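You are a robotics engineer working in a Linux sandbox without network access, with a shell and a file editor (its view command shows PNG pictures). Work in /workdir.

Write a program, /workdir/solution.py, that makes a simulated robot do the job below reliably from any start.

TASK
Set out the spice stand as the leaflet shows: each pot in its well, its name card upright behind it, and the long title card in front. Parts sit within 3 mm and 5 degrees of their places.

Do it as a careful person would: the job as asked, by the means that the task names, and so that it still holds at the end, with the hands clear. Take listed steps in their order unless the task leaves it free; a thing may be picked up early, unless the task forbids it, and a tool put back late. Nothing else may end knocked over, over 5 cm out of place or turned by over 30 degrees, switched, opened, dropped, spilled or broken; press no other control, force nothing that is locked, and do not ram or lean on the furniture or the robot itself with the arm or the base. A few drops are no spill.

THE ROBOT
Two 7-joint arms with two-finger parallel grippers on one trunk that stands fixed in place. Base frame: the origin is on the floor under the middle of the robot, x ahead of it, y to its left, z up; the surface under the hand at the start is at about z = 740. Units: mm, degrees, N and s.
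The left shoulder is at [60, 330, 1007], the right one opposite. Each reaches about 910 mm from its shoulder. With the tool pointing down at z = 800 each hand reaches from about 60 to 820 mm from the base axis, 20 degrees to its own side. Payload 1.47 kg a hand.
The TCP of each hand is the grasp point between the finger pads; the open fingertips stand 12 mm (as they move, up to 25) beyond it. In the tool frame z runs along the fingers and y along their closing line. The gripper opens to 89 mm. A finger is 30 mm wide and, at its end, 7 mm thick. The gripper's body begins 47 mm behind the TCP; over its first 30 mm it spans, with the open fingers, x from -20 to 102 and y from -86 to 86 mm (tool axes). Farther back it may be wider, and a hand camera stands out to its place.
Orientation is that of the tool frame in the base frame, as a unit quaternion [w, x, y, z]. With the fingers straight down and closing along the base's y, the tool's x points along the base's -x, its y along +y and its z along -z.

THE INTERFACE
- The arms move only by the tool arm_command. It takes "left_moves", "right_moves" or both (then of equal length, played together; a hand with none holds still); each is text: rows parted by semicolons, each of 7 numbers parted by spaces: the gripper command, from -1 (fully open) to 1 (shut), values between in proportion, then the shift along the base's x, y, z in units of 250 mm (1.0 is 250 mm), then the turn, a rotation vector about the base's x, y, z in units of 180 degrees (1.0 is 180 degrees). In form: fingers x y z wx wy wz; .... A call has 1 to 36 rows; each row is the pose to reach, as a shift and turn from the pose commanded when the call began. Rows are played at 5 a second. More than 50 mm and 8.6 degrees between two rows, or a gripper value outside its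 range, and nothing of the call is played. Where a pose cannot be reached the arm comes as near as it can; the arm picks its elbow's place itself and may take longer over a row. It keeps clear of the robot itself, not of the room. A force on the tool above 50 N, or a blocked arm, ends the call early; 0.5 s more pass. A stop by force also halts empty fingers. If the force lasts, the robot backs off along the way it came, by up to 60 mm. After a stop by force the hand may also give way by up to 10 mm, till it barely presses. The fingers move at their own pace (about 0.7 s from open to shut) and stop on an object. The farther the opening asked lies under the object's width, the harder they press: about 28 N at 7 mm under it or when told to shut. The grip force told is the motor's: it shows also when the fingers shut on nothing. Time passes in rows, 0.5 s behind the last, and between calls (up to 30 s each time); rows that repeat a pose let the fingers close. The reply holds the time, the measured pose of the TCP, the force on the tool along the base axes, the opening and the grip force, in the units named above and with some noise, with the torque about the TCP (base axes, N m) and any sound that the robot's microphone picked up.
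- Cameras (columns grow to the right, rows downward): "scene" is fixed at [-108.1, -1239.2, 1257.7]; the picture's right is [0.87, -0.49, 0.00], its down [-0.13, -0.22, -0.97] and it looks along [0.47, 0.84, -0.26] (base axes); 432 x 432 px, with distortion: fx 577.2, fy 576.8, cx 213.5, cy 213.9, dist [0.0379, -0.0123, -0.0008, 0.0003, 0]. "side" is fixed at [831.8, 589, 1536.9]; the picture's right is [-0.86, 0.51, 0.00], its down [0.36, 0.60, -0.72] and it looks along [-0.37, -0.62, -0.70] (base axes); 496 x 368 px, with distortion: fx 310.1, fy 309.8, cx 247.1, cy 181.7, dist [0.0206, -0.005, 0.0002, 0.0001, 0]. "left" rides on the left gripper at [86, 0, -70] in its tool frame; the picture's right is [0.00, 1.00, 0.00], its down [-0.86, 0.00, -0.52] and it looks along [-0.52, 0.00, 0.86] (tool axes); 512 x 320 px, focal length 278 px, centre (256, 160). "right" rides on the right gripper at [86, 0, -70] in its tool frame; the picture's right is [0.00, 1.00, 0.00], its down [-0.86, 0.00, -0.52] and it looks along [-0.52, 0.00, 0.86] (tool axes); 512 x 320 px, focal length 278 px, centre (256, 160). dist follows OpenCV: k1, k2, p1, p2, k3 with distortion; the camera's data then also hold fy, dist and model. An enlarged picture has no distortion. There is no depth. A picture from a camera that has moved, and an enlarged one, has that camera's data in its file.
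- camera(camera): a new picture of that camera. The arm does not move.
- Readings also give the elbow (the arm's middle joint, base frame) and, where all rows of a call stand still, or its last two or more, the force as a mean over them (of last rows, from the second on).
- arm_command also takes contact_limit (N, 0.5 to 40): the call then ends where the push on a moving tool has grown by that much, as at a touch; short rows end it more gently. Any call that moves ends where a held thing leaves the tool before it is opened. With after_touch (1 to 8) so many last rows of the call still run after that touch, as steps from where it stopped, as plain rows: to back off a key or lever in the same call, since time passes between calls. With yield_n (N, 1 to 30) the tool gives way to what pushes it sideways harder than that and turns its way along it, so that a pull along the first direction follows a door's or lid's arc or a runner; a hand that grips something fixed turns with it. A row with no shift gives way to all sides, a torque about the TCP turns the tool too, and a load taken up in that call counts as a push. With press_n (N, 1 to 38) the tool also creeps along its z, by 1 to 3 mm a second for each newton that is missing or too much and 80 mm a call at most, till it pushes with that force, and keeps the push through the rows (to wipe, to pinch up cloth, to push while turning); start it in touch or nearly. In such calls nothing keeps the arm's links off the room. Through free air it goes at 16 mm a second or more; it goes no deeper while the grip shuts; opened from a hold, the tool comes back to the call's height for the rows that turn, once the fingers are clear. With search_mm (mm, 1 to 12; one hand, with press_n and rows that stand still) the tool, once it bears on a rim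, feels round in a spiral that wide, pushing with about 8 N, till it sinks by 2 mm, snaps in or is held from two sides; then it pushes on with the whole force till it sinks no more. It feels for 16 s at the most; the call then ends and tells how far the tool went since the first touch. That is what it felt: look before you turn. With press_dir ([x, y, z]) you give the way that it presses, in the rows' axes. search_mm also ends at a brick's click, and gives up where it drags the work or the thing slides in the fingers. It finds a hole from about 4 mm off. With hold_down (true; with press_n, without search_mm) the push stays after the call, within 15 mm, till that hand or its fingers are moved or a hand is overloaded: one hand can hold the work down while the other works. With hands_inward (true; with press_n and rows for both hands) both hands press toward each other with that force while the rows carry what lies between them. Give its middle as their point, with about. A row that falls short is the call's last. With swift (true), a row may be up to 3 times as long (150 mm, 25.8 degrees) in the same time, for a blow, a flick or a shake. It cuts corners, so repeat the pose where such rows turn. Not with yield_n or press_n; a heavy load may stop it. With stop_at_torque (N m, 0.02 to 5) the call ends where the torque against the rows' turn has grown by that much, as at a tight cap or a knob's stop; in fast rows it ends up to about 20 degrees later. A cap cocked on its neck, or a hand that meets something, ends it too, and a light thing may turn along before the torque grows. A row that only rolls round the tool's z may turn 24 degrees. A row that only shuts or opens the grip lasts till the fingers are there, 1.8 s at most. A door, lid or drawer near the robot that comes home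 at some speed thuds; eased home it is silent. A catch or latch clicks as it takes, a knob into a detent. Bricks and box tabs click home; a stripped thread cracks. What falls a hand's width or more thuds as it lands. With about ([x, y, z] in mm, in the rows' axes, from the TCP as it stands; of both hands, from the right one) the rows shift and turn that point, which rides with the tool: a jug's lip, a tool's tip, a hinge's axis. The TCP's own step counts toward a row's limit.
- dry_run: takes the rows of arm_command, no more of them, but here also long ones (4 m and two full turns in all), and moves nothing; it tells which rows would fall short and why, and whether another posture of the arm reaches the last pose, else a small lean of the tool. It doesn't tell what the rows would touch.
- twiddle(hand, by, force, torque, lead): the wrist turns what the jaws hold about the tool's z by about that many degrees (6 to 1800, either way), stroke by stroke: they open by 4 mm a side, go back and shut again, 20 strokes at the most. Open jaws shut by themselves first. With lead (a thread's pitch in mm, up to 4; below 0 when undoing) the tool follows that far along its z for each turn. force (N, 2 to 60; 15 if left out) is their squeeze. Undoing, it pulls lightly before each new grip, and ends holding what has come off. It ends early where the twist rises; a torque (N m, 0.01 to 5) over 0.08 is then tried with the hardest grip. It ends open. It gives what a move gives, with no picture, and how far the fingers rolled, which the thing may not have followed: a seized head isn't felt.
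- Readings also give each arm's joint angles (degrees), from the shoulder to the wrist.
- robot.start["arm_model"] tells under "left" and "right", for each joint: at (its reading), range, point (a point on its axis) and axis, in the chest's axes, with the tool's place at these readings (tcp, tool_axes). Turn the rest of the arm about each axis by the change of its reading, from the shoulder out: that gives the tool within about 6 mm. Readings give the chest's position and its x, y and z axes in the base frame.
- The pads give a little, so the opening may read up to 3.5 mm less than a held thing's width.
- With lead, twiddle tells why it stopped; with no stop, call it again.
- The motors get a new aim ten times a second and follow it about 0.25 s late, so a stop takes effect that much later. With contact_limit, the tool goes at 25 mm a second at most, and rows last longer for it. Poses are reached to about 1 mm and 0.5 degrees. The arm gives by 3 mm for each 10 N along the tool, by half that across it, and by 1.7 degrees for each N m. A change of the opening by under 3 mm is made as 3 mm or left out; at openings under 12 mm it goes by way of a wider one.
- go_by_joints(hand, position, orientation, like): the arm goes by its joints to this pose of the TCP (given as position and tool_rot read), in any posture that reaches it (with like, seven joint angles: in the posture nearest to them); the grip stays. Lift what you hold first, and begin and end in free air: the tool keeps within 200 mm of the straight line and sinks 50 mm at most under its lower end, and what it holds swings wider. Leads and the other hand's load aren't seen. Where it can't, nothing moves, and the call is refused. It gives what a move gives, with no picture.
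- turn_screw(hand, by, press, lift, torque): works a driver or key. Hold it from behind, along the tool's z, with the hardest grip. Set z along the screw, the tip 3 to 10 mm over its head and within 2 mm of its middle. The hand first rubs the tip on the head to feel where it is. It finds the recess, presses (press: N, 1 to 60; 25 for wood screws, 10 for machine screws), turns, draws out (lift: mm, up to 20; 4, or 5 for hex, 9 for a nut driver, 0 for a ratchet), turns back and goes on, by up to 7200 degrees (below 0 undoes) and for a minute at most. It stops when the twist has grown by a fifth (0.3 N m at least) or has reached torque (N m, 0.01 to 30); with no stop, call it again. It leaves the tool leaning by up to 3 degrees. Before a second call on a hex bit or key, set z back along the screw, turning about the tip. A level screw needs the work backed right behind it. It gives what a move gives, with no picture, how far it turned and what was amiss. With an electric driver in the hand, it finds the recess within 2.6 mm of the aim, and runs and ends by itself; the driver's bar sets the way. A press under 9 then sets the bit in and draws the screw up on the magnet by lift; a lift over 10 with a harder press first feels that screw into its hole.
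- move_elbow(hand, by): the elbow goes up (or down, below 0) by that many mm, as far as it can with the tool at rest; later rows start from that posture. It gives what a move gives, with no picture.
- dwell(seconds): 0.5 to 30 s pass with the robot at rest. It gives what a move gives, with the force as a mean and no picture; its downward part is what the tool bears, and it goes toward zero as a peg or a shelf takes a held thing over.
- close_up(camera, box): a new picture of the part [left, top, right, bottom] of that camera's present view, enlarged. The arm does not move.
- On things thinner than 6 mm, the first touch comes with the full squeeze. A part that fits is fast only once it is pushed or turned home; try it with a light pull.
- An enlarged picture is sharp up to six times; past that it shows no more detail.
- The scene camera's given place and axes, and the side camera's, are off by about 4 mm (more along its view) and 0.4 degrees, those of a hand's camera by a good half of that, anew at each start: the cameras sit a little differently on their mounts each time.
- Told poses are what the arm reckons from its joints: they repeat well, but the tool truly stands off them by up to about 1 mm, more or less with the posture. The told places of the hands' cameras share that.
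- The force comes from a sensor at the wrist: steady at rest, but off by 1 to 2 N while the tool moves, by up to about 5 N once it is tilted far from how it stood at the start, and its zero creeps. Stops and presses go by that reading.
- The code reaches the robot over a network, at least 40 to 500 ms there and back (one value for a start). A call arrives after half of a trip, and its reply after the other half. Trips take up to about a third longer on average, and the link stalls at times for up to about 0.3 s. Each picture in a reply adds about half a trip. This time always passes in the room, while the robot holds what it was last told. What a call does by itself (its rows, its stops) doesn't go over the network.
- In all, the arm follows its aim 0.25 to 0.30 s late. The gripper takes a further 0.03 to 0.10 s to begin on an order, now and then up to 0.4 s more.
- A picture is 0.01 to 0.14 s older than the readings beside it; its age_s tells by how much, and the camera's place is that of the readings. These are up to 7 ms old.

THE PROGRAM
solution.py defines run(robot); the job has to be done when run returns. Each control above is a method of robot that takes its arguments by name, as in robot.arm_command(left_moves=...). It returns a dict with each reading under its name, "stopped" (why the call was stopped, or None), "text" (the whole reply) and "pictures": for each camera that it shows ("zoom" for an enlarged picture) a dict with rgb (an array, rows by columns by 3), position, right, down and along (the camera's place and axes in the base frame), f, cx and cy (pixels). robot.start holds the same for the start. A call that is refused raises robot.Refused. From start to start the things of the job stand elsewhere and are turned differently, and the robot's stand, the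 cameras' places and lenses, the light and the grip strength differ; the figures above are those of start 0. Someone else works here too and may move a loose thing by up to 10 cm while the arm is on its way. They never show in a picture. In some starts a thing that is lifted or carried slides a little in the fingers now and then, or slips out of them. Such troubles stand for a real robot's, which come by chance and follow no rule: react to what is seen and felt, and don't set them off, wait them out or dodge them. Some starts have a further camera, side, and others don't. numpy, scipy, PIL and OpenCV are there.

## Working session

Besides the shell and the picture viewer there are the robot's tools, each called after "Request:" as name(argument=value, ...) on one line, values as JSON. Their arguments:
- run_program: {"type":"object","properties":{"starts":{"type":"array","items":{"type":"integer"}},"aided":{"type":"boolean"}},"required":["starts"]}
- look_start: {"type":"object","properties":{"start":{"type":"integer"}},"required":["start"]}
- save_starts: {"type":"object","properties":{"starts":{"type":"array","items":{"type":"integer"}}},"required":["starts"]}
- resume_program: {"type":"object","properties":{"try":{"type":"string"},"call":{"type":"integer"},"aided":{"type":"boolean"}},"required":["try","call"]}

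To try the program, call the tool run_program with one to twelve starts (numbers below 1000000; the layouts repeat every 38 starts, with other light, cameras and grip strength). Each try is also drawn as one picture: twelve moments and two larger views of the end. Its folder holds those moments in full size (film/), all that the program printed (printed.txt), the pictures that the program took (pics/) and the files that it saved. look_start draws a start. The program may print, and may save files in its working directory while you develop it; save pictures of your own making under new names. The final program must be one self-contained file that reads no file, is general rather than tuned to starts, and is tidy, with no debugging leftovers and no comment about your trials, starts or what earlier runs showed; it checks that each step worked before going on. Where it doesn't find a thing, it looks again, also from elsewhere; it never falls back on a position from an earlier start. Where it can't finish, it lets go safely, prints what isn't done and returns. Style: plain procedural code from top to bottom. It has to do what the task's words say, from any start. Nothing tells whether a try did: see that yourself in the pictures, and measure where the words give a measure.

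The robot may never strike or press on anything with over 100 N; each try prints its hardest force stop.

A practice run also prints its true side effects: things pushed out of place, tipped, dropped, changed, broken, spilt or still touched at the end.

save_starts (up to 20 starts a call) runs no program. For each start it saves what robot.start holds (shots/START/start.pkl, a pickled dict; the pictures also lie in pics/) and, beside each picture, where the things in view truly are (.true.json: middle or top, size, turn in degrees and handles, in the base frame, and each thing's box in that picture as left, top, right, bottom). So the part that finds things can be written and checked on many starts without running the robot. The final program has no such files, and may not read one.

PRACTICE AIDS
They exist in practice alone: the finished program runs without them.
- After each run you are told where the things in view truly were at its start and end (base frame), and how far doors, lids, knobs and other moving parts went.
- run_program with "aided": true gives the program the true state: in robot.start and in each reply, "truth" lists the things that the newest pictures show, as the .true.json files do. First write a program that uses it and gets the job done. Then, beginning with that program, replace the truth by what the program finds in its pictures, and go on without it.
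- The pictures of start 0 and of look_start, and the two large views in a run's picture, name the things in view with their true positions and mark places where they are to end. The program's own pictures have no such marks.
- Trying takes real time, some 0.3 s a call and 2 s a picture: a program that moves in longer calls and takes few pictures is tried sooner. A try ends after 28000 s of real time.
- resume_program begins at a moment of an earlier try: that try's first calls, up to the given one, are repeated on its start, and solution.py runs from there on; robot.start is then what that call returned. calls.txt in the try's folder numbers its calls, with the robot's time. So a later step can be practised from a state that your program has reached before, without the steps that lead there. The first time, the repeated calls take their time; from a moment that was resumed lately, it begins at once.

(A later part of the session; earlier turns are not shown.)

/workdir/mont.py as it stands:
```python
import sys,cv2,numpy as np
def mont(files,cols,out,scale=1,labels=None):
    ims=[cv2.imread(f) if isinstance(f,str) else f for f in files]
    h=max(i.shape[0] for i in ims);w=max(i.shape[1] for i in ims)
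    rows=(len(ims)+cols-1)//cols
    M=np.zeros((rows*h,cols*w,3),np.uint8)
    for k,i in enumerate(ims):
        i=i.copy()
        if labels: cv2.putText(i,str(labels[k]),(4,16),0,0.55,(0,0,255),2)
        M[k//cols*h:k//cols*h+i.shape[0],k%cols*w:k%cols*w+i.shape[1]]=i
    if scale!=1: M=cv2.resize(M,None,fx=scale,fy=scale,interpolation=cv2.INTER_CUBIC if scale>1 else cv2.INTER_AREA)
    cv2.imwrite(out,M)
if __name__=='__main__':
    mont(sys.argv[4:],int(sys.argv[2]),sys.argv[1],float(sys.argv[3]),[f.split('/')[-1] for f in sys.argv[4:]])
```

Request:
run_program(starts=[100,101,102,103,104,105,106,107,108,109,110,111], aided=true)

```text
start 100: the program ran to its end; ended at 767 s after 329 calls; force stops 0; side effects: none; picture: runs/048_start100/film.png
truly, at the start (base frame, mm): spice stand middle [616.0, 3.0, 768.0], turned -92.0 degrees; paprika pot middle [608.0, 225.0, 771.0], turned -106.0 degrees; paprika name card middle [700.0, -344.0, 785.0], turned -87.0 degrees; turmeric pot middle [553.0, 325.0, 771.0], turned -106.0 degrees; turmeric name card middle [693.0, -200.0, 785.0], turned -87.0 degrees; oregano pot middle [685.0, 204.0, 771.0], turned -106.0 degrees; oregano name card middle [613.0, -204.0, 785.0], turned -87.0 degrees; salt pot middle [630.0, 304.0, 771.0], turned -106.0 degrees; salt name card middle [620.0, -348.0, 785.0], turned -87.0 degrees; pepper pot middle [542.0, 234.0, 771.0], turned -91.0 degrees; pepper name card middle [697.0, -272.0, 785.0], turned -87.0 degrees; sumac pot middle [707.0, 283.0, 771.0], turned -106.0 degrees; sumac name card middle [617.0, -276.0, 785.0], turned -87.0 degrees; long title card middle [537.0, -280.0, 771.0], turned -87.0 degrees; grey card board middle [617.0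, -276.0, 752.0], turned -87.0 degrees
truly, at the end (base frame, mm): spice stand middle [616.0, 3.0, 768.0], turned -92.0 degrees; paprika pot middle [576.0, 78.0, 776.0], turned -127.0 degrees; paprika name card middle [614.0, 77.0, 790.0], turned -92.0 degrees; turmeric pot middle [574.0, 4.0, 776.0], turned -137.0 degrees; turmeric name card middle [613.0, 3.0, 790.0], turned -92.0 degrees; oregano pot middle [571.0, -70.0, 776.0], turned -43.0 degrees; oregano name card middle [610.0, -71.0, 790.0], turned -92.0 degrees; salt pot middle [661.0, 75.0, 802.0], turned -124.0 degrees; salt name card middle [700.0, 74.0, 816.0], turned -92.0 degrees; pepper pot middle [659.0, 1.0, 802.0], turned -93.0 degrees; pepper name card middle [697.0, 1.0, 816.0], turned -92.0 degrees; sumac pot middle [656.0, -72.0, 802.0], turned -154.0 degrees; sumac name card middle [696.0, -74.0, 816.0], turned -92.0 degrees; long title card middle [529.0, 5.0, 765.0], turned -92.0 degrees; red lead middle [556.0, -510.0, 743.0]; red plug middle [665.0, -473.0, 747.0], turned -90.0 degrees
real 558 s [" ['salt card']"] straighten 0 ['Trouble: the oregano pot slipped out of the fingers.', 'The spice stand is set out.'] VERDICT ok worst 1.6

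start 101: the program ran to its end; ended at 649 s after 306 calls; force stops 0; side effects: none; picture: runs/048_start101/film.png
truly, at the start (base frame, mm): spice stand middle [677.0, -25.0, 768.0], turned -92.0 degrees; paprika pot middle [679.0, 158.0, 771.0], turned -90.0 degrees; paprika name card middle [771.0, -360.0, 785.0], turned -83.0 degrees; turmeric pot middle [604.0, 260.0, 771.0], turned 175.0 degrees; turmeric name card middle [752.0, -217.0, 785.0], turned -83.0 degrees; oregano pot middle [759.0, 158.0, 771.0], turned -90.0 degrees; oregano name card middle [673.0, -227.0, 785.0], turned -83.0 degrees; salt pot middle [679.0, 240.0, 771.0], turned -90.0 degrees; salt name card middle [692.0, -370.0, 785.0], turned -83.0 degrees; pepper pot middle [599.0, 157.0, 771.0], turned -90.0 degrees; pepper name card middle [762.0, -288.0, 785.0], turned -83.0 degrees; sumac pot middle [759.0, 240.0, 771.0], turned -90.0 degrees; sumac name card middle [682.0, -299.0, 785.0], turned -83.0 degrees; long title card middle [603.0, -309.0, 771.0], turned -83.0 degrees; grey pot board middle [679.0, 199.0, 746.0], turned -90.0 degrees; red lead middle [606.0, -560.0, 743.0]
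truly, at the end (base frame, mm): spice stand middle [640.0, -26.0, 768.0], turned -92.0 degrees; paprika pot middle [599.0, 49.0, 776.0], turned -99.0 degrees; paprika name card middle [638.0, 47.0, 790.0], turned -92.0 degrees; turmeric pot middle [596.0, -25.0, 776.0], turned 143.0 degrees; turmeric name card middle [636.0, -26.0, 790.0], turned -92.0 degrees; oregano pot middle [593.0, -98.0, 776.0], turned -94.0 degrees; oregano name card middle [632.0, -99.0, 790.0], turned -92.0 degrees; salt pot middle [684.0, 45.0, 802.0], turned -110.0 degrees; salt name card middle [723.0, 43.0, 816.0], turned -92.0 degrees; pepper pot middle [681.0, -28.0, 802.0], turned -101.0 degrees; pepper name card middle [720.0, -29.0, 816.0], turned -92.0 degrees; sumac pot middle [678.0, -102.0, 802.0], turned -136.0 degrees; sumac name card middle [717.0, -102.0, 816.0], turned -92.0 degrees; long title card middle [552.0, -23.0, 765.0], turned -92.0 degrees; red lead middle [606.0, -560.0, 743.0]; red plug middle [715.0, -523.0, 747.0], turned -90.0 degrees
real 485 s [" ['salt card', 'pepper card']"] straighten 0 ['The spice stand is set out.'] VERDICT ok worst 2.2

start 102: the program ran to its end; ended at 581 s after 284 calls; force stops 0; side effects: none; picture: runs/048_start102/film.png
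truly, at the start (base frame, mm): spice stand middle [629.0, 68.0, 768.0], turned -90.0 degrees; paprika pot middle [636.0, 245.0, 771.0], turned 110.0 degrees; paprika name card middle [715.0, -255.0, 785.0], turned -81.0 degrees; turmeric pot middle [572.0, 349.0, 771.0], turned -90.0 degrees; turmeric name card middle [692.0, -112.0, 785.0], turned -81.0 degrees; oregano pot middle [743.0, 254.0, 771.0], turned 7.0 degrees; oregano name card middle [613.0, -125.0, 785.0], turned -81.0 degrees; salt pot middle [652.0, 349.0, 771.0], turned -90.0 degrees; salt name card middle [636.0, -267.0, 785.0], turned -81.0 degrees; pepper pot middle [572.0, 267.0, 771.0], turned -90.0 degrees; pepper name card middle [704.0, -184.0, 785.0], turned -81.0 degrees; sumac pot middle [732.0, 349.0, 771.0], turned -90.0 degrees; sumac name card middle [625.0, -196.0, 785.0], turned -81.0 degrees; long title card middle [546.0, -209.0, 771.0], turned -81.0 degrees; blue lead middle [556.0, -610.0, 743.0]; yellow lead middle [556.0, -760.0, 743.0]
truly, at the end (base frame, mm): spice stand middle [595.0, 65.0, 768.0], turned -90.0 degrees; paprika pot middle [552.0, 138.0, 776.0], turned 100.0 degrees; paprika name card middle [592.0, 139.0, 790.0], turned -90.0 degrees; turmeric pot middle [552.0, 64.0, 776.0], turned -120.0 degrees; turmeric name card middle [592.0, 65.0, 790.0], turned -90.0 degrees; oregano pot middle [552.0, -9.0, 776.0], turned -23.0 degrees; oregano name card middle [592.0, -9.0, 790.0], turned -90.0 degrees; salt pot middle [637.0, 138.0, 802.0], turned -110.0 degrees; salt name card middle [676.0, 138.0, 816.0], turned -90.0 degrees; pepper pot middle [637.0, 64.0, 802.0], turned -80.0 degrees; pepper name card middle [676.0, 65.0, 816.0], turned -90.0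 degrees; sumac pot middle [637.0, -9.0, 802.0], turned -120.0 degrees; sumac name card middle [677.0, -9.0, 816.0], turned -90.0 degrees; long title card middle [509.0, 65.0, 765.0], turned -90.0 degrees; red lead middle [556.0, -460.0, 743.0]; red plug middle [665.0, -498.0, 747.0], turned -90.0 degrees
real 442 s [" ['pepper card']"] straighten 0 ['The spice stand is set out.'] VERDICT ok worst 1.0

start 103: the program ran to its end; ended at 437 s after 197 calls; force stops 0; side effects: none; picture: runs/048_start103/film.png
truly, at the start (base frame, mm): spice stand middle [631.0, 12.0, 768.0], turned -97.0 degrees; paprika pot middle [607.0, 207.0, 771.0], turned -91.0 degrees; paprika name card middle [705.0, -334.0, 785.0], turned -86.0 degrees; turmeric pot middle [536.0, 285.0, 771.0], turned 83.0 degrees; turmeric name card middle [694.0, -190.0, 785.0], turned -86.0 degrees; oregano pot middle [688.0, 218.0, 771.0], turned -179.0 degrees; oregano name card middle [615.0, -196.0, 785.0], turned -86.0 degrees; salt pot middle [609.0, 289.0, 771.0], turned -91.0 degrees; salt name card middle [625.0, -340.0, 785.0], turned -86.0 degrees; pepper pot middle [527.0, 209.0, 771.0], turned -91.0 degrees; pepper name card middle [700.0, -262.0, 785.0], turned -86.0 degrees; sumac pot middle [689.0, 287.0, 771.0], turned -91.0 degrees; sumac name card middle [620.0, -268.0, 785.0], turned -86.0 degrees; long title card middle [540.0, -273.0, 771.0], turned -86.0 degrees; grey pot board middle [608.0, 248.0, 746.0], turned -91.0 degrees; grey card board middle [620.0, -268.0, 752.0], turned -86.0 degrees
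truly, at the end (base frame, mm): spice stand middle [631.0, 12.0, 768.0], turned -97.0 degrees; paprika pot middle [607.0, 207.0, 771.0], turned -91.0 degrees; paprika name card middle [705.0, -334.0, 785.0], turned -86.0 degrees; turmeric pot middle [536.0, 285.0, 771.0], turned 83.0 degrees; turmeric name card middle [694.0, -190.0, 785.0], turned -86.0 degrees; oregano pot middle [688.0, 218.0, 771.0], turned -179.0 degrees; oregano name card middle [615.0, -196.0, 785.0], turned -86.0 degrees; salt pot middle [682.0, 80.0, 802.0], turned -110.0 degrees; salt name card middle [720.0, 75.0, 816.0], turned -97.0 degrees; pepper pot middle [671.0, 7.0, 802.0], turned -98.0 degrees; pepper name card middle [711.0, 2.0, 816.0], turned -98.0 degrees; sumac pot middle [662.0, -66.0, 802.0], turned -149.0 degrees; sumac name card middle [620.0, -266.0, 791.0], turned -85.0 degrees; long title card middle [540.0, -273.0, 771.0], turned -86.0 degrees; red lead middle [556.0, -510.0, 743.0]; red plug middle [665.0, -473.0, 747.0], turned -90.0 degrees
real 441 s [] straighten 0 ['Trouble: the sumac card slipped out of the fingers.', 'Trouble: the cards were not all found in their rack.', 'Trouble: the cards were not all found in their rack.', 'Trouble: the cards were not all found in their rack.', 'Trouble: the cards were not all found in their rack.', 'Not finished: the trouble does not go away.', 'Not in place: sumac card, paprika pot, turmeric pot, oregano pot, paprika card, turmeric c'] VERDICT ['sumac card [203. -58. -25.] tilt 17', 'paprika pot [-117.   -5.   -5.] tilt 0', 'turmeric pot [-259.  -85.   -5.] tilt 0', 'oregano pot [-285.   74.   -5.] tilt 0', 'paprika card [408. 120.  -5.] tilt 0', 'turmeric card [193.  91.  -5.] tilt 0', 'oregano card [134.  13.  -5.] tilt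 0', 'title card [294.  31.   6.] tilt 0'] worst 425.6

start 104: the program ran to its end; ended at 595 s after 289 calls; force stops 0; side effects: none; picture: runs/048_start104/film.png
truly, at the start (base frame, mm): spice stand middle [666.0, 56.0, 768.0], turned -86.0 degrees; paprika pot middle [689.0, 249.0, 771.0], turned -35.0 degrees; paprika name card middle [733.0, -274.0, 785.0], turned -93.0 degrees; turmeric pot middle [587.0, 333.0, 771.0], turned -81.0 degrees; turmeric name card middle [740.0, -130.0, 785.0], turned -93.0 degrees; oregano pot middle [758.0, 278.0, 771.0], turned -81.0 degrees; oregano name card middle [660.0, -127.0, 785.0], turned -93.0 degrees; salt pot middle [666.0, 346.0, 771.0], turned -81.0 degrees; salt name card middle [653.0, -270.0, 785.0], turned -93.0 degrees; pepper pot middle [600.0, 252.0, 771.0], turned -81.0 degrees; pepper name card middle [737.0, -202.0, 785.0], turned -93.0 degrees; sumac pot middle [745.0, 359.0, 771.0], turned -81.0 degrees; sumac name card middle [657.0, -199.0, 785.0], turned -93.0 degrees; long title card middle [577.0, -195.0, 771.0], turned -93.0 degrees; blue lead middle [606.0, -610.0, 743.0]; yellow lead middle [606.0, -760.0, 743.0]
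truly, at the end (base frame, mm): spice stand middle [627.0, 57.0, 768.0], turned -85.0 degrees; paprika pot middle [578.0, 127.0, 776.0], turned -38.0 degrees; paprika name card middle [617.0, 129.0, 790.0], turned -84.0 degrees; turmeric pot middle [583.0, 53.0, 776.0], turned -116.0 degrees; turmeric name card middle [623.0, 56.0, 790.0], turned -86.0 degrees; oregano pot middle [589.0, -20.0, 776.0], turned -107.0 degrees; oregano name card middle [629.0, -16.0, 790.0], turned -85.0 degrees; salt pot middle [662.0, 133.0, 802.0], turned -105.0 degrees; salt name card middle [702.0, 136.0, 816.0], turned -85.0 degrees; pepper pot middle [668.0, 60.0, 802.0], turned -96.0 degrees; pepper name card middle [708.0, 63.0, 816.0], turned -85.0 degrees; sumac pot middle [674.0, -13.0, 802.0], turned -119.0 degrees; sumac name card middle [714.0, -9.0, 816.0], turned -85.0 degrees; long title card middle [541.0, 50.0, 765.0], turned -85.0 degrees; red lead middle [606.0, -460.0, 743.0]; blue lead middle [606.0, -610.0, 743.0]
real 467 s [' []'] straighten 0 ['The spice stand is set out.'] VERDICT ok worst 1.9

start 105: the program ran to its end; ended at 482 s after 278 calls; force stops 0; side effects: none; picture: runs/048_start105/film.png
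truly, at the start (base frame, mm): spice stand middle [640.0, 19.0, 768.0], turned -87.0 degrees; paprika pot middle [643.0, 200.0, 771.0], turned -90.0 degrees; paprika name card middle [708.0, -332.0, 785.0], turned -97.0 degrees; turmeric pot middle [563.0, 282.0, 771.0], turned -90.0 degrees; turmeric name card middle [725.0, -188.0, 785.0], turned -97.0 degrees; oregano pot middle [723.0, 200.0, 771.0], turned -90.0 degrees; oregano name card middle [646.0, -179.0, 785.0], turned -97.0 degrees; salt pot middle [643.0, 282.0, 771.0], turned -90.0 degrees; salt name card middle [629.0, -322.0, 785.0], turned -97.0 degrees; pepper pot middle [563.0, 200.0, 771.0], turned -90.0 degrees; pepper name card middle [717.0, -260.0, 785.0], turned -97.0 degrees; sumac pot middle [723.0, 282.0, 771.0], turned -90.0 degrees; sumac name card middle [637.0, -251.0, 785.0], turned -97.0 degrees; long title card middle [558.0, -241.0, 771.0], turned -97.0 degrees; grey pot board middle [643.0, 241.0, 746.0], turned -90.0 degrees; grey card board middle [637.0, -251.0, 752.0], turned -97.0 degrees
truly, at the end (base frame, mm): spice stand middle [603.0, 16.0, 768.0], turned -87.0 degrees; paprika pot middle [556.0, 88.0, 776.0], turned -108.0 degrees; paprika name card middle [595.0, 90.0, 790.0], turned -87.0 degrees; turmeric pot middle [560.0, 15.0, 776.0], turned -118.0 degrees; turmeric name card middle [599.0, 16.0, 790.0], turned -87.0 degrees; oregano pot middle [563.0, -60.0, 776.0], turned -98.0 degrees; oregano name card middle [602.0, -58.0, 790.0], turned -87.0 degrees; salt pot middle [642.0, 92.0, 802.0], turned -108.0 degrees; salt name card middle [680.0, 94.0, 816.0], turned -87.0 degrees; pepper pot middle [645.0, 18.0, 802.0], turned -97.0 degrees; pepper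 name card middle [684.0, 21.0, 816.0], turned -87.0 degrees; sumac pot middle [648.0, -55.0, 802.0], turned -148.0 degrees; sumac name card middle [688.0, -54.0, 816.0], turned -87.0 degrees; long title card middle [516.0, 12.0, 765.0], turned -87.0 degrees; red lead middle [556.0, -510.0, 743.0]; red plug middle [665.0, -472.0, 747.0], turned -90.0 degrees
real 407 s [' []'] straighten 0 ['The spice stand is set out.'] VERDICT ok worst 1.3

start 106: the program ran to its end; ended at 520 s after 281 calls; force stops 0; side effects: none; picture: runs/048_start106/film.png
truly, at the start (base frame, mm): spice stand middle [666.0, -27.0, 768.0], turned -97.0 degrees; paprika pot middle [665.0, 178.0, 771.0], turned -88.0 degrees; paprika name card middle [735.0, -357.0, 785.0], turned -91.0 degrees; turmeric pot middle [582.0, 257.0, 771.0], turned -88.0 degrees; turmeric name card middle [737.0, -213.0, 785.0], turned -91.0 degrees; oregano pot middle [745.0, 182.0, 771.0], turned -88.0 degrees; oregano name card middle [657.0, -212.0, 785.0], turned -91.0 degrees; salt pot middle [648.0, 260.0, 771.0], turned 127.0 degrees; salt name card middle [655.0, -356.0, 785.0], turned -91.0 degrees; pepper pot middle [579.0, 189.0, 771.0], turned 114.0 degrees; pepper name card middle [736.0, -285.0, 785.0], turned -91.0 degrees; sumac pot middle [742.0, 264.0, 771.0], turned -88.0 degrees; sumac name card middle [656.0, -284.0, 785.0], turned -91.0 degrees; long title card middle [576.0, -283.0, 771.0], turned -91.0 degrees; grey pot board middle [663.0, 219.0, 746.0], turned -88.0 degrees; red lead middle [606.0, -560.0, 743.0]
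truly, at the end (base frame, mm): spice stand middle [630.0, -23.0, 768.0], turned -96.0 degrees; paprika pot middle [596.0, 55.0, 776.0], turned -134.0 degrees; paprika name card middle [635.0, 50.0, 790.0], turned -96.0 degrees; turmeric pot middle [587.0, -18.0, 776.0], turned -114.0 degrees; turmeric name card middle [626.0, -23.0, 790.0], turned -96.0 degrees; oregano pot middle [580.0, -92.0, 776.0], turned -104.0 degrees; oregano name card middle [619.0, -96.0, 790.0], turned -96.0 degrees; salt pot middle [681.0, 46.0, 802.0], turned 122.0 degrees; salt name card middle [720.0, 41.0, 816.0], turned -96.0 degrees; pepper pot middle [672.0, -28.0, 802.0], turned 88.0 degrees; pepper name card middle [711.0, -33.0, 816.0], turned -96.0 degrees; sumac pot middle [664.0, -101.0, 802.0], turned -154.0 degrees; sumac name card middle [703.0, -106.0, 816.0], turned -96.0 degrees; long title card middle [544.0, -13.0, 765.0], turned -96.0 degrees; red lead middle [606.0, -560.0, 743.0]; red plug middle [715.0, -523.0, 747.0], turned -90.0 degrees
real 428 s [' []'] straighten 0 ['The spice stand is set out.'] VERDICT ok worst 2.0

start 107: the program ran to its end; ended at 578 s after 291 calls; force stops 0; side effects: none; picture: runs/048_start107/film.png
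truly, at the start (base frame, mm): spice stand middle [685.0, -76.0, 768.0], turned -92.0 degrees; paprika pot middle [682.0, 118.0, 771.0], turned -89.0 degrees; paprika name card middle [737.0, -429.0, 785.0], turned -101.0 degrees; turmeric pot middle [600.0, 198.0, 771.0], turned -89.0 degrees; turmeric name card middle [765.0, -287.0, 785.0], turned -101.0 degrees; oregano pot middle [762.0, 119.0, 771.0], turned -89.0 degrees; oregano name card middle [687.0, -272.0, 785.0], turned -101.0 degrees; salt pot middle [680.0, 200.0, 771.0], turned -89.0 degrees; salt name card middle [658.0, -413.0, 785.0], turned -101.0 degrees; pepper pot middle [602.0, 116.0, 771.0], turned -89.0 degrees; pepper name card middle [751.0, -358.0, 785.0], turned -101.0 degrees; sumac pot middle [751.0, 190.0, 771.0], turned 47.0 degrees; sumac name card middle [673.0, -342.0, 785.0], turned -101.0 degrees; long title card middle [594.0, -326.0, 771.0], turned -101.0 degrees; grey pot board middle [681.0, 159.0, 746.0], turned -89.0 degrees; red lead middle [606.0, -610.0, 743.0]
truly, at the end (base frame, mm): spice stand middle [651.0, -71.0, 768.0], turned -91.0 degrees; paprika pot middle [608.0, 4.0, 776.0], turned -95.0 degrees; paprika name card middle [647.0, 2.0, 790.0], turned -91.0 degrees; turmeric pot middle [607.0, -69.0, 776.0], turned -109.0 degrees; turmeric name card middle [647.0, -71.0, 790.0], turned -91.0 degrees; oregano pot middle [605.0, -143.0, 776.0], turned -102.0 degrees; oregano name card middle [645.0, -143.0, 790.0], turned -91.0 degrees; salt pot middle [693.0, 2.0, 802.0], turned -97.0 degrees; salt name card middle [732.0, 1.0, 816.0], turned -91.0 degrees; pepper pot middle [691.0, -71.0, 802.0], turned -110.0 degrees; pepper name card middle [731.0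, -72.0, 816.0], turned -91.0 degrees; sumac pot middle [690.0, -145.0, 802.0], turned -6.0 degrees; sumac name card middle [730.0, -145.0, 816.0], turned -91.0 degrees; long title card middle [564.0, -69.0, 765.0], turned -91.0 degrees; red lead middle [606.0, -610.0, 743.0]; grey card board middle [673.0, -342.0, 752.0], turned -101.0 degrees
real 460 s [" ['salt card']"] straighten 0 ['The spice stand is set out.'] VERDICT ok worst 2.1

start 108: the program ran to its end; ended at 715 s after 354 calls; force stops 0; side effects: none; picture: runs/048_start108/film.png
truly, at the start (base frame, mm): spice stand middle [646.0, 117.0, 768.0], turned -93.0 degrees; paprika pot middle [663.0, 305.0, 771.0], turned -84.0 degrees; paprika name card middle [759.0, -216.0, 785.0], turned -95.0 degrees; turmeric pot middle [575.0, 378.0, 771.0], turned -84.0 degrees; turmeric name card middle [773.0, -73.0, 785.0], turned -95.0 degrees; oregano pot middle [743.0, 313.0, 771.0], turned -84.0 degrees; oregano name card middle [693.0, -66.0, 785.0], turned -95.0 degrees; salt pot middle [655.0, 386.0, 771.0], turned -84.0 degrees; salt name card middle [680.0, -209.0, 785.0], turned -95.0 degrees; pepper pot middle [584.0, 296.0, 771.0], turned -84.0 degrees; pepper name card middle [766.0, -145.0, 785.0], turned -95.0 degrees; sumac pot middle [743.0, 399.0, 771.0], turned 39.0 degrees; sumac name card middle [686.0, -137.0, 785.0], turned -95.0 degrees; long title card middle [607.0, -130.0, 771.0], turned -95.0 degrees; blue lead middle [606.0, -560.0, 743.0]; yellow lead middle [606.0, -710.0, 743.0]
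truly, at the end (base frame, mm): spice stand middle [607.0, 117.0, 768.0], turned -94.0 degrees; paprika pot middle [568.0, 193.0, 776.0], turned -96.0 degrees; paprika name card middle [608.0, 190.0, 790.0], turned -93.0 degrees; turmeric pot middle [564.0, 119.0, 776.0], turned -107.0 degrees; turmeric name card middle [604.0, 118.0, 790.0], turned -94.0 degrees; oregano pot middle [558.0, 47.0, 776.0], turned 130.0 degrees; oregano name card middle [598.0, 45.0, 790.0], turned -95.0 degrees; salt pot middle [653.0, 187.0, 802.0], turned -97.0 degrees; salt name card middle [692.0, 184.0, 816.0], turned -94.0 degrees; pepper pot middle [648.0, 114.0, 802.0], turned -98.0 degrees; pepper name card middle [687.0, 111.0, 816.0], turned -94.0 degrees; sumac pot middle [643.0, 41.0, 802.0], turned 4.0 degrees; sumac name card middle [682.0, 39.0, 816.0], turned -94.0 degrees; long title card middle [520.0, 123.0, 765.0], turned -94.0 degrees; red lead middle [606.0, -410.0, 743.0]; blue lead middle [606.0, -560.0, 743.0]
real 585 s [' []'] straighten 0 ['Trouble: the oregano pot slipped out of the fingers.', 'The spice stand is set out.'] VERDICT ok worst 1.6

start 109: the program ran to its end; ended at 574 s after 291 calls; force stops 0; side effects: none; picture: runs/048_start109/film.png
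truly, at the start (base frame, mm): spice stand middle [669.0, 69.0, 768.0], turned -91.0 degrees; paprika pot middle [676.0, 268.0, 771.0], turned -82.0 degrees; paprika name card middle [773.0, -264.0, 785.0], turned -83.0 degrees; turmeric pot middle [585.0, 337.0, 771.0], turned -82.0 degrees; turmeric name card middle [756.0, -121.0, 785.0], turned -83.0 degrees; oregano pot middle [768.0, 267.0, 771.0], turned 34.0 degrees; oregano name card middle [676.0, -130.0, 785.0], turned -83.0 degrees; salt pot middle [664.0, 349.0, 771.0], turned -82.0 degrees; salt name card middle [693.0, -273.0, 785.0], turned -83.0 degrees; pepper pot middle [581.0, 250.0, 771.0], turned -89.0 degrees; pepper name card middle [764.0, -192.0, 785.0], turned -83.0 degrees; sumac pot middle [761.0, 375.0, 771.0], turned -103.0 degrees; sumac name card middle [685.0, -202.0, 785.0], turned -83.0 degrees; long title card middle [605.0, -211.0, 771.0], turned -83.0 degrees; grey pot board middle [670.0, 308.0, 746.0], turned -82.0 degrees; blue lead middle [606.0, -610.0, 743.0]
truly, at the end (base frame, mm): spice stand middle [587.0, 77.0, 768.0], turned -91.0 degrees; paprika pot middle [545.0, 152.0, 776.0], turned -92.0 degrees; paprika name card middle [584.0, 151.0, 790.0], turned -91.0 degrees; turmeric pot middle [544.0, 78.0, 776.0], turned -112.0 degrees; turmeric name card middle [583.0, 78.0, 790.0], turned -91.0 degrees; oregano pot middle [543.0, 4.0, 776.0], turned 34.0 degrees; oregano name card middle [582.0, 3.0, 790.0], turned -91.0 degrees; salt pot middle [630.0, 150.0, 802.0], turned -103.0 degrees; salt name card middle [669.0, 151.0, 816.0], turned -91.0 degrees; pepper pot middle [629.0, 76.0, 802.0], turned -101.0 degrees; pepper name card middle [668.0, 76.0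, 816.0], turned -91.0 degrees; sumac pot middle [628.0, 2.0, 802.0], turned -133.0 degrees; sumac name card middle [667.0, 2.0, 816.0], turned -91.0 degrees; long title card middle [500.0, 78.0, 765.0], turned -91.0 degrees; red lead middle [606.0, -460.0, 743.0]; blue lead middle [606.0, -610.0, 743.0]
real 471 s [" ['salt card']"] straighten 0 ['Trouble: the stand is not where it was.', 'The spice stand is set out.'] VERDICT ok worst 1.5

start 110: the program ran to its end; ended at 632 s after 319 calls; force stops 0; side effects: none; picture: runs/048_start110/film.png
truly, at the start (base frame, mm): spice stand middle [595.0, 58.0, 768.0], turned -94.0 degrees; paprika pot middle [623.0, 259.0, 771.0], turned -102.0 degrees; paprika name card middle [705.0, -268.0, 785.0], turned -91.0 degrees; turmeric pot middle [562.0, 355.0, 771.0], turned -102.0 degrees; turmeric name card middle [708.0, -124.0, 785.0], turned -91.0 degrees; oregano pot middle [713.0, 232.0, 771.0], turned -168.0 degrees; oregano name card middle [628.0, -122.0, 785.0], turned -91.0 degrees; salt pot middle [651.0, 328.0, 771.0], turned 13.0 degrees; salt name card middle [625.0, -266.0, 785.0], turned -91.0 degrees; pepper pot middle [543.0, 265.0, 771.0], turned -31.0 degrees; pepper name card middle [707.0, -196.0, 785.0], turned -91.0 degrees; sumac pot middle [718.0, 323.0, 771.0], turned -102.0 degrees; sumac name card middle [627.0, -194.0, 785.0], turned -91.0 degrees; long title card middle [547.0, -193.0, 771.0], turned -91.0 degrees; grey pot board middle [632.0, 299.0, 746.0], turned -102.0 degrees; blue lead middle [556.0, -610.0, 743.0]
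truly, at the end (base frame, mm): spice stand middle [595.0, 58.0, 768.0], turned -94.0 degrees; paprika pot middle [556.0, 134.0, 776.0], turned -36.0 degrees; paprika name card middle [596.0, 132.0, 790.0], turned -94.0 degrees; turmeric pot middle [552.0, 61.0, 776.0], turned -135.0 degrees; turmeric name card middle [591.0, 58.0, 790.0], turned -94.0 degrees; oregano pot middle [547.0, -13.0, 776.0], turned -172.0 degrees; oregano name card middle [586.0, -15.0, 790.0], turned -94.0 degrees; salt pot middle [642.0, 130.0, 802.0], turned 9.0 degrees; salt name card middle [680.0, 128.0, 816.0], turned -94.0 degrees; pepper pot middle [636.0, 56.0, 802.0], turned -44.0 degrees; pepper name card middle [676.0, 53.0, 816.0], turned -94.0 degrees; sumac pot middle [632.0, -18.0, 802.0], turned -135.0 degrees; sumac name card middle [671.0, -20.0, 816.0], turned -94.0 degrees; long title card middle [508.0, 64.0, 765.0], turned -94.0 degrees; red lead middle [556.0, -460.0, 743.0]; red plug middle [665.0, -498.0, 747.0], turned -90.0 degrees
real 518 s [" ['salt card', 'pepper card']"] straighten 0 ['Trouble: the paprika pot slipped out of the fingers.', 'The spice stand is set out.'] VERDICT ok worst 2.1

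start 111: the program ran to its end; ended at 536 s after 287 calls; force stops 0; side effects: none; picture: runs/048_start111/film.png
truly, at the start (base frame, mm): spice stand middle [618.0, 67.0, 768.0], turned -85.0 degrees; paprika pot middle [652.0, 271.0, 771.0], turned 165.0 degrees; paprika name card middle [725.0, -268.0, 785.0], turned -85.0 degrees; turmeric pot middle [561.0, 358.0, 771.0], turned -86.0 degrees; turmeric name card middle [714.0, -125.0, 785.0], turned -85.0 degrees; oregano pot middle [726.0, 287.0, 771.0], turned -86.0 degrees; oregano name card middle [634.0, -131.0, 785.0], turned -85.0 degrees; salt pot middle [645.0, 356.0, 771.0], turned -56.0 degrees; salt name card middle [646.0, -275.0, 785.0], turned -85.0 degrees; pepper pot middle [567.0, 276.0, 771.0], turned -86.0 degrees; pepper name card middle [720.0, -196.0, 785.0], turned -85.0 degrees; sumac pot middle [721.0, 369.0, 771.0], turned -86.0 degrees; sumac name card middle [640.0, -203.0, 785.0], turned -85.0 degrees; long title card middle [560.0, -209.0, 771.0], turned -85.0 degrees; blue lead middle [556.0, -610.0, 743.0]; yellow lead middle [556.0, -760.0, 743.0]
truly, at the end (base frame, mm): spice stand middle [580.0, 63.0, 768.0], turned -86.0 degrees; paprika pot middle [531.0, 133.0, 776.0], turned 148.0 degrees; paprika name card middle [571.0, 136.0, 790.0], turned -85.0 degrees; turmeric pot middle [537.0, 59.0, 776.0], turned -122.0 degrees; turmeric name card middle [577.0, 62.0, 790.0], turned -85.0 degrees; oregano pot middle [543.0, -14.0, 776.0], turned -112.0 degrees; oregano name card middle [582.0, -12.0, 790.0], turned -85.0 degrees; salt pot middle [617.0, 140.0, 802.0], turned -72.0 degrees; salt name card middle [656.0, 142.0, 816.0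], turned -86.0 degrees; pepper pot middle [622.0, 66.0, 802.0], turned -102.0 degrees; pepper name card middle [661.0, 68.0, 816.0], turned -86.0 degrees; sumac pot middle [628.0, -9.0, 802.0], turned -121.0 degrees; sumac name card middle [667.0, -5.0, 816.0], turned -86.0 degrees; long title card middle [493.0, 56.0, 765.0], turned -86.0 degrees; red lead middle [556.0, -460.0, 743.0]; red plug middle [665.0, -498.0, 747.0], turned -90.0 degrees
real 419 s [" ['salt card']"] straighten 0 ['The spice stand is set out.'] VERDICT ok worst 1.5
```

```bash
cd /workdir && grep -n -B4 -A14 "slipped" runs/048_start103/log.txt | cut -c1-210 | head -24; ls runs/048_start103/v*.pkl | tail -1; python3 dv.py 048_start103 1.5 32 33 34 35 raw
```

```text
173- 257.4   mv r [ 619. -269.  816.] e [-0.1 -0.4  0.4] 0.2 sl 158 roll 269 w 12.8 F [0. 1. 0.] j [ 4 28  1]  
174- 257.4   lower short -0.5
175- 258.9   mv r [ 619. -269.  817.] e [0. 0. 0.] 0.0 sl 158 roll 269 w 2.4 F [0. 0. 0.] j [ 4 28  1]  
176- 260.4   mv r [ 619. -269.  832.] e [ 0.1 -0.2 -0.2] 0.2 sl 156 roll 269 w 2.4 F [ 0.  0. -0.] j [ 3 27  1]  
177:Trouble: the sumac card slipped out of the fingers.
178- 262.5 REGROUP stopped in row 4 (right hand): the held thing left the tool; the commanded pose is now the measured one lost {'sumac card': array([ 619., -268.,  846.])}  right joints allow a turn about the 
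179- 263.8   mv r [ 620. -269.  955.] e [0.3 0.4 0. ] 0.2 sl 124 roll 268 w 0.0 F [ 0.  1. -0.] j [ 3 18  2]  
180- 265.3   park right [ 560. -481. 1020.] [ -18.    9.    1.   98.    0.   74. -122.] 
181- 267.1   park left [ 559.  481. 1020.] [ -19.    8.    2.   98.   -0.   73. -122.] 
182- 267.1   park right [ 560. -480. 1020.] [ -18.    9.    1.   98.    0.   74. -122.] 
183- 270.9   mv l [ 512.   12. 1025.] e [-0.4 -0.2  0.2] 0.3 sl 147 roll 35 w 88.3 F [-0.  0.  0.] j [11  8 29]  
184- 270.9   fit v30 stand [630.4  13.5 740.   -0.   -0.  -97.4] q 0.88
185- 270.9 PULL [0. 0. 0.]
186- 270.9 PART sumac card
187- 270.9   park right [ 560. -480. 1020.] [ -18.    9.    1.   98.    0.   74. -122.] 
188- 278.4   mv l [674. -59. 950.] e [ 0.4  0.2 -0.1] 0.2 sl 33 roll 46 w 88.3 F [-0.  0.  0.] j [22 46 22]  
189- 278.4   fit v31 stand [630.2  13.4 740.   -0.   -0.  -97.5] q 0.91
190- 278.4   fit v31 sumac card [700.8 -71.3 783.1   4.   -4.2 -97.4] q 0.14
191- 278.4 SITS v31 sumac card unseen  TRUE tilt 17
runs/048_start103/v057.pkl
```

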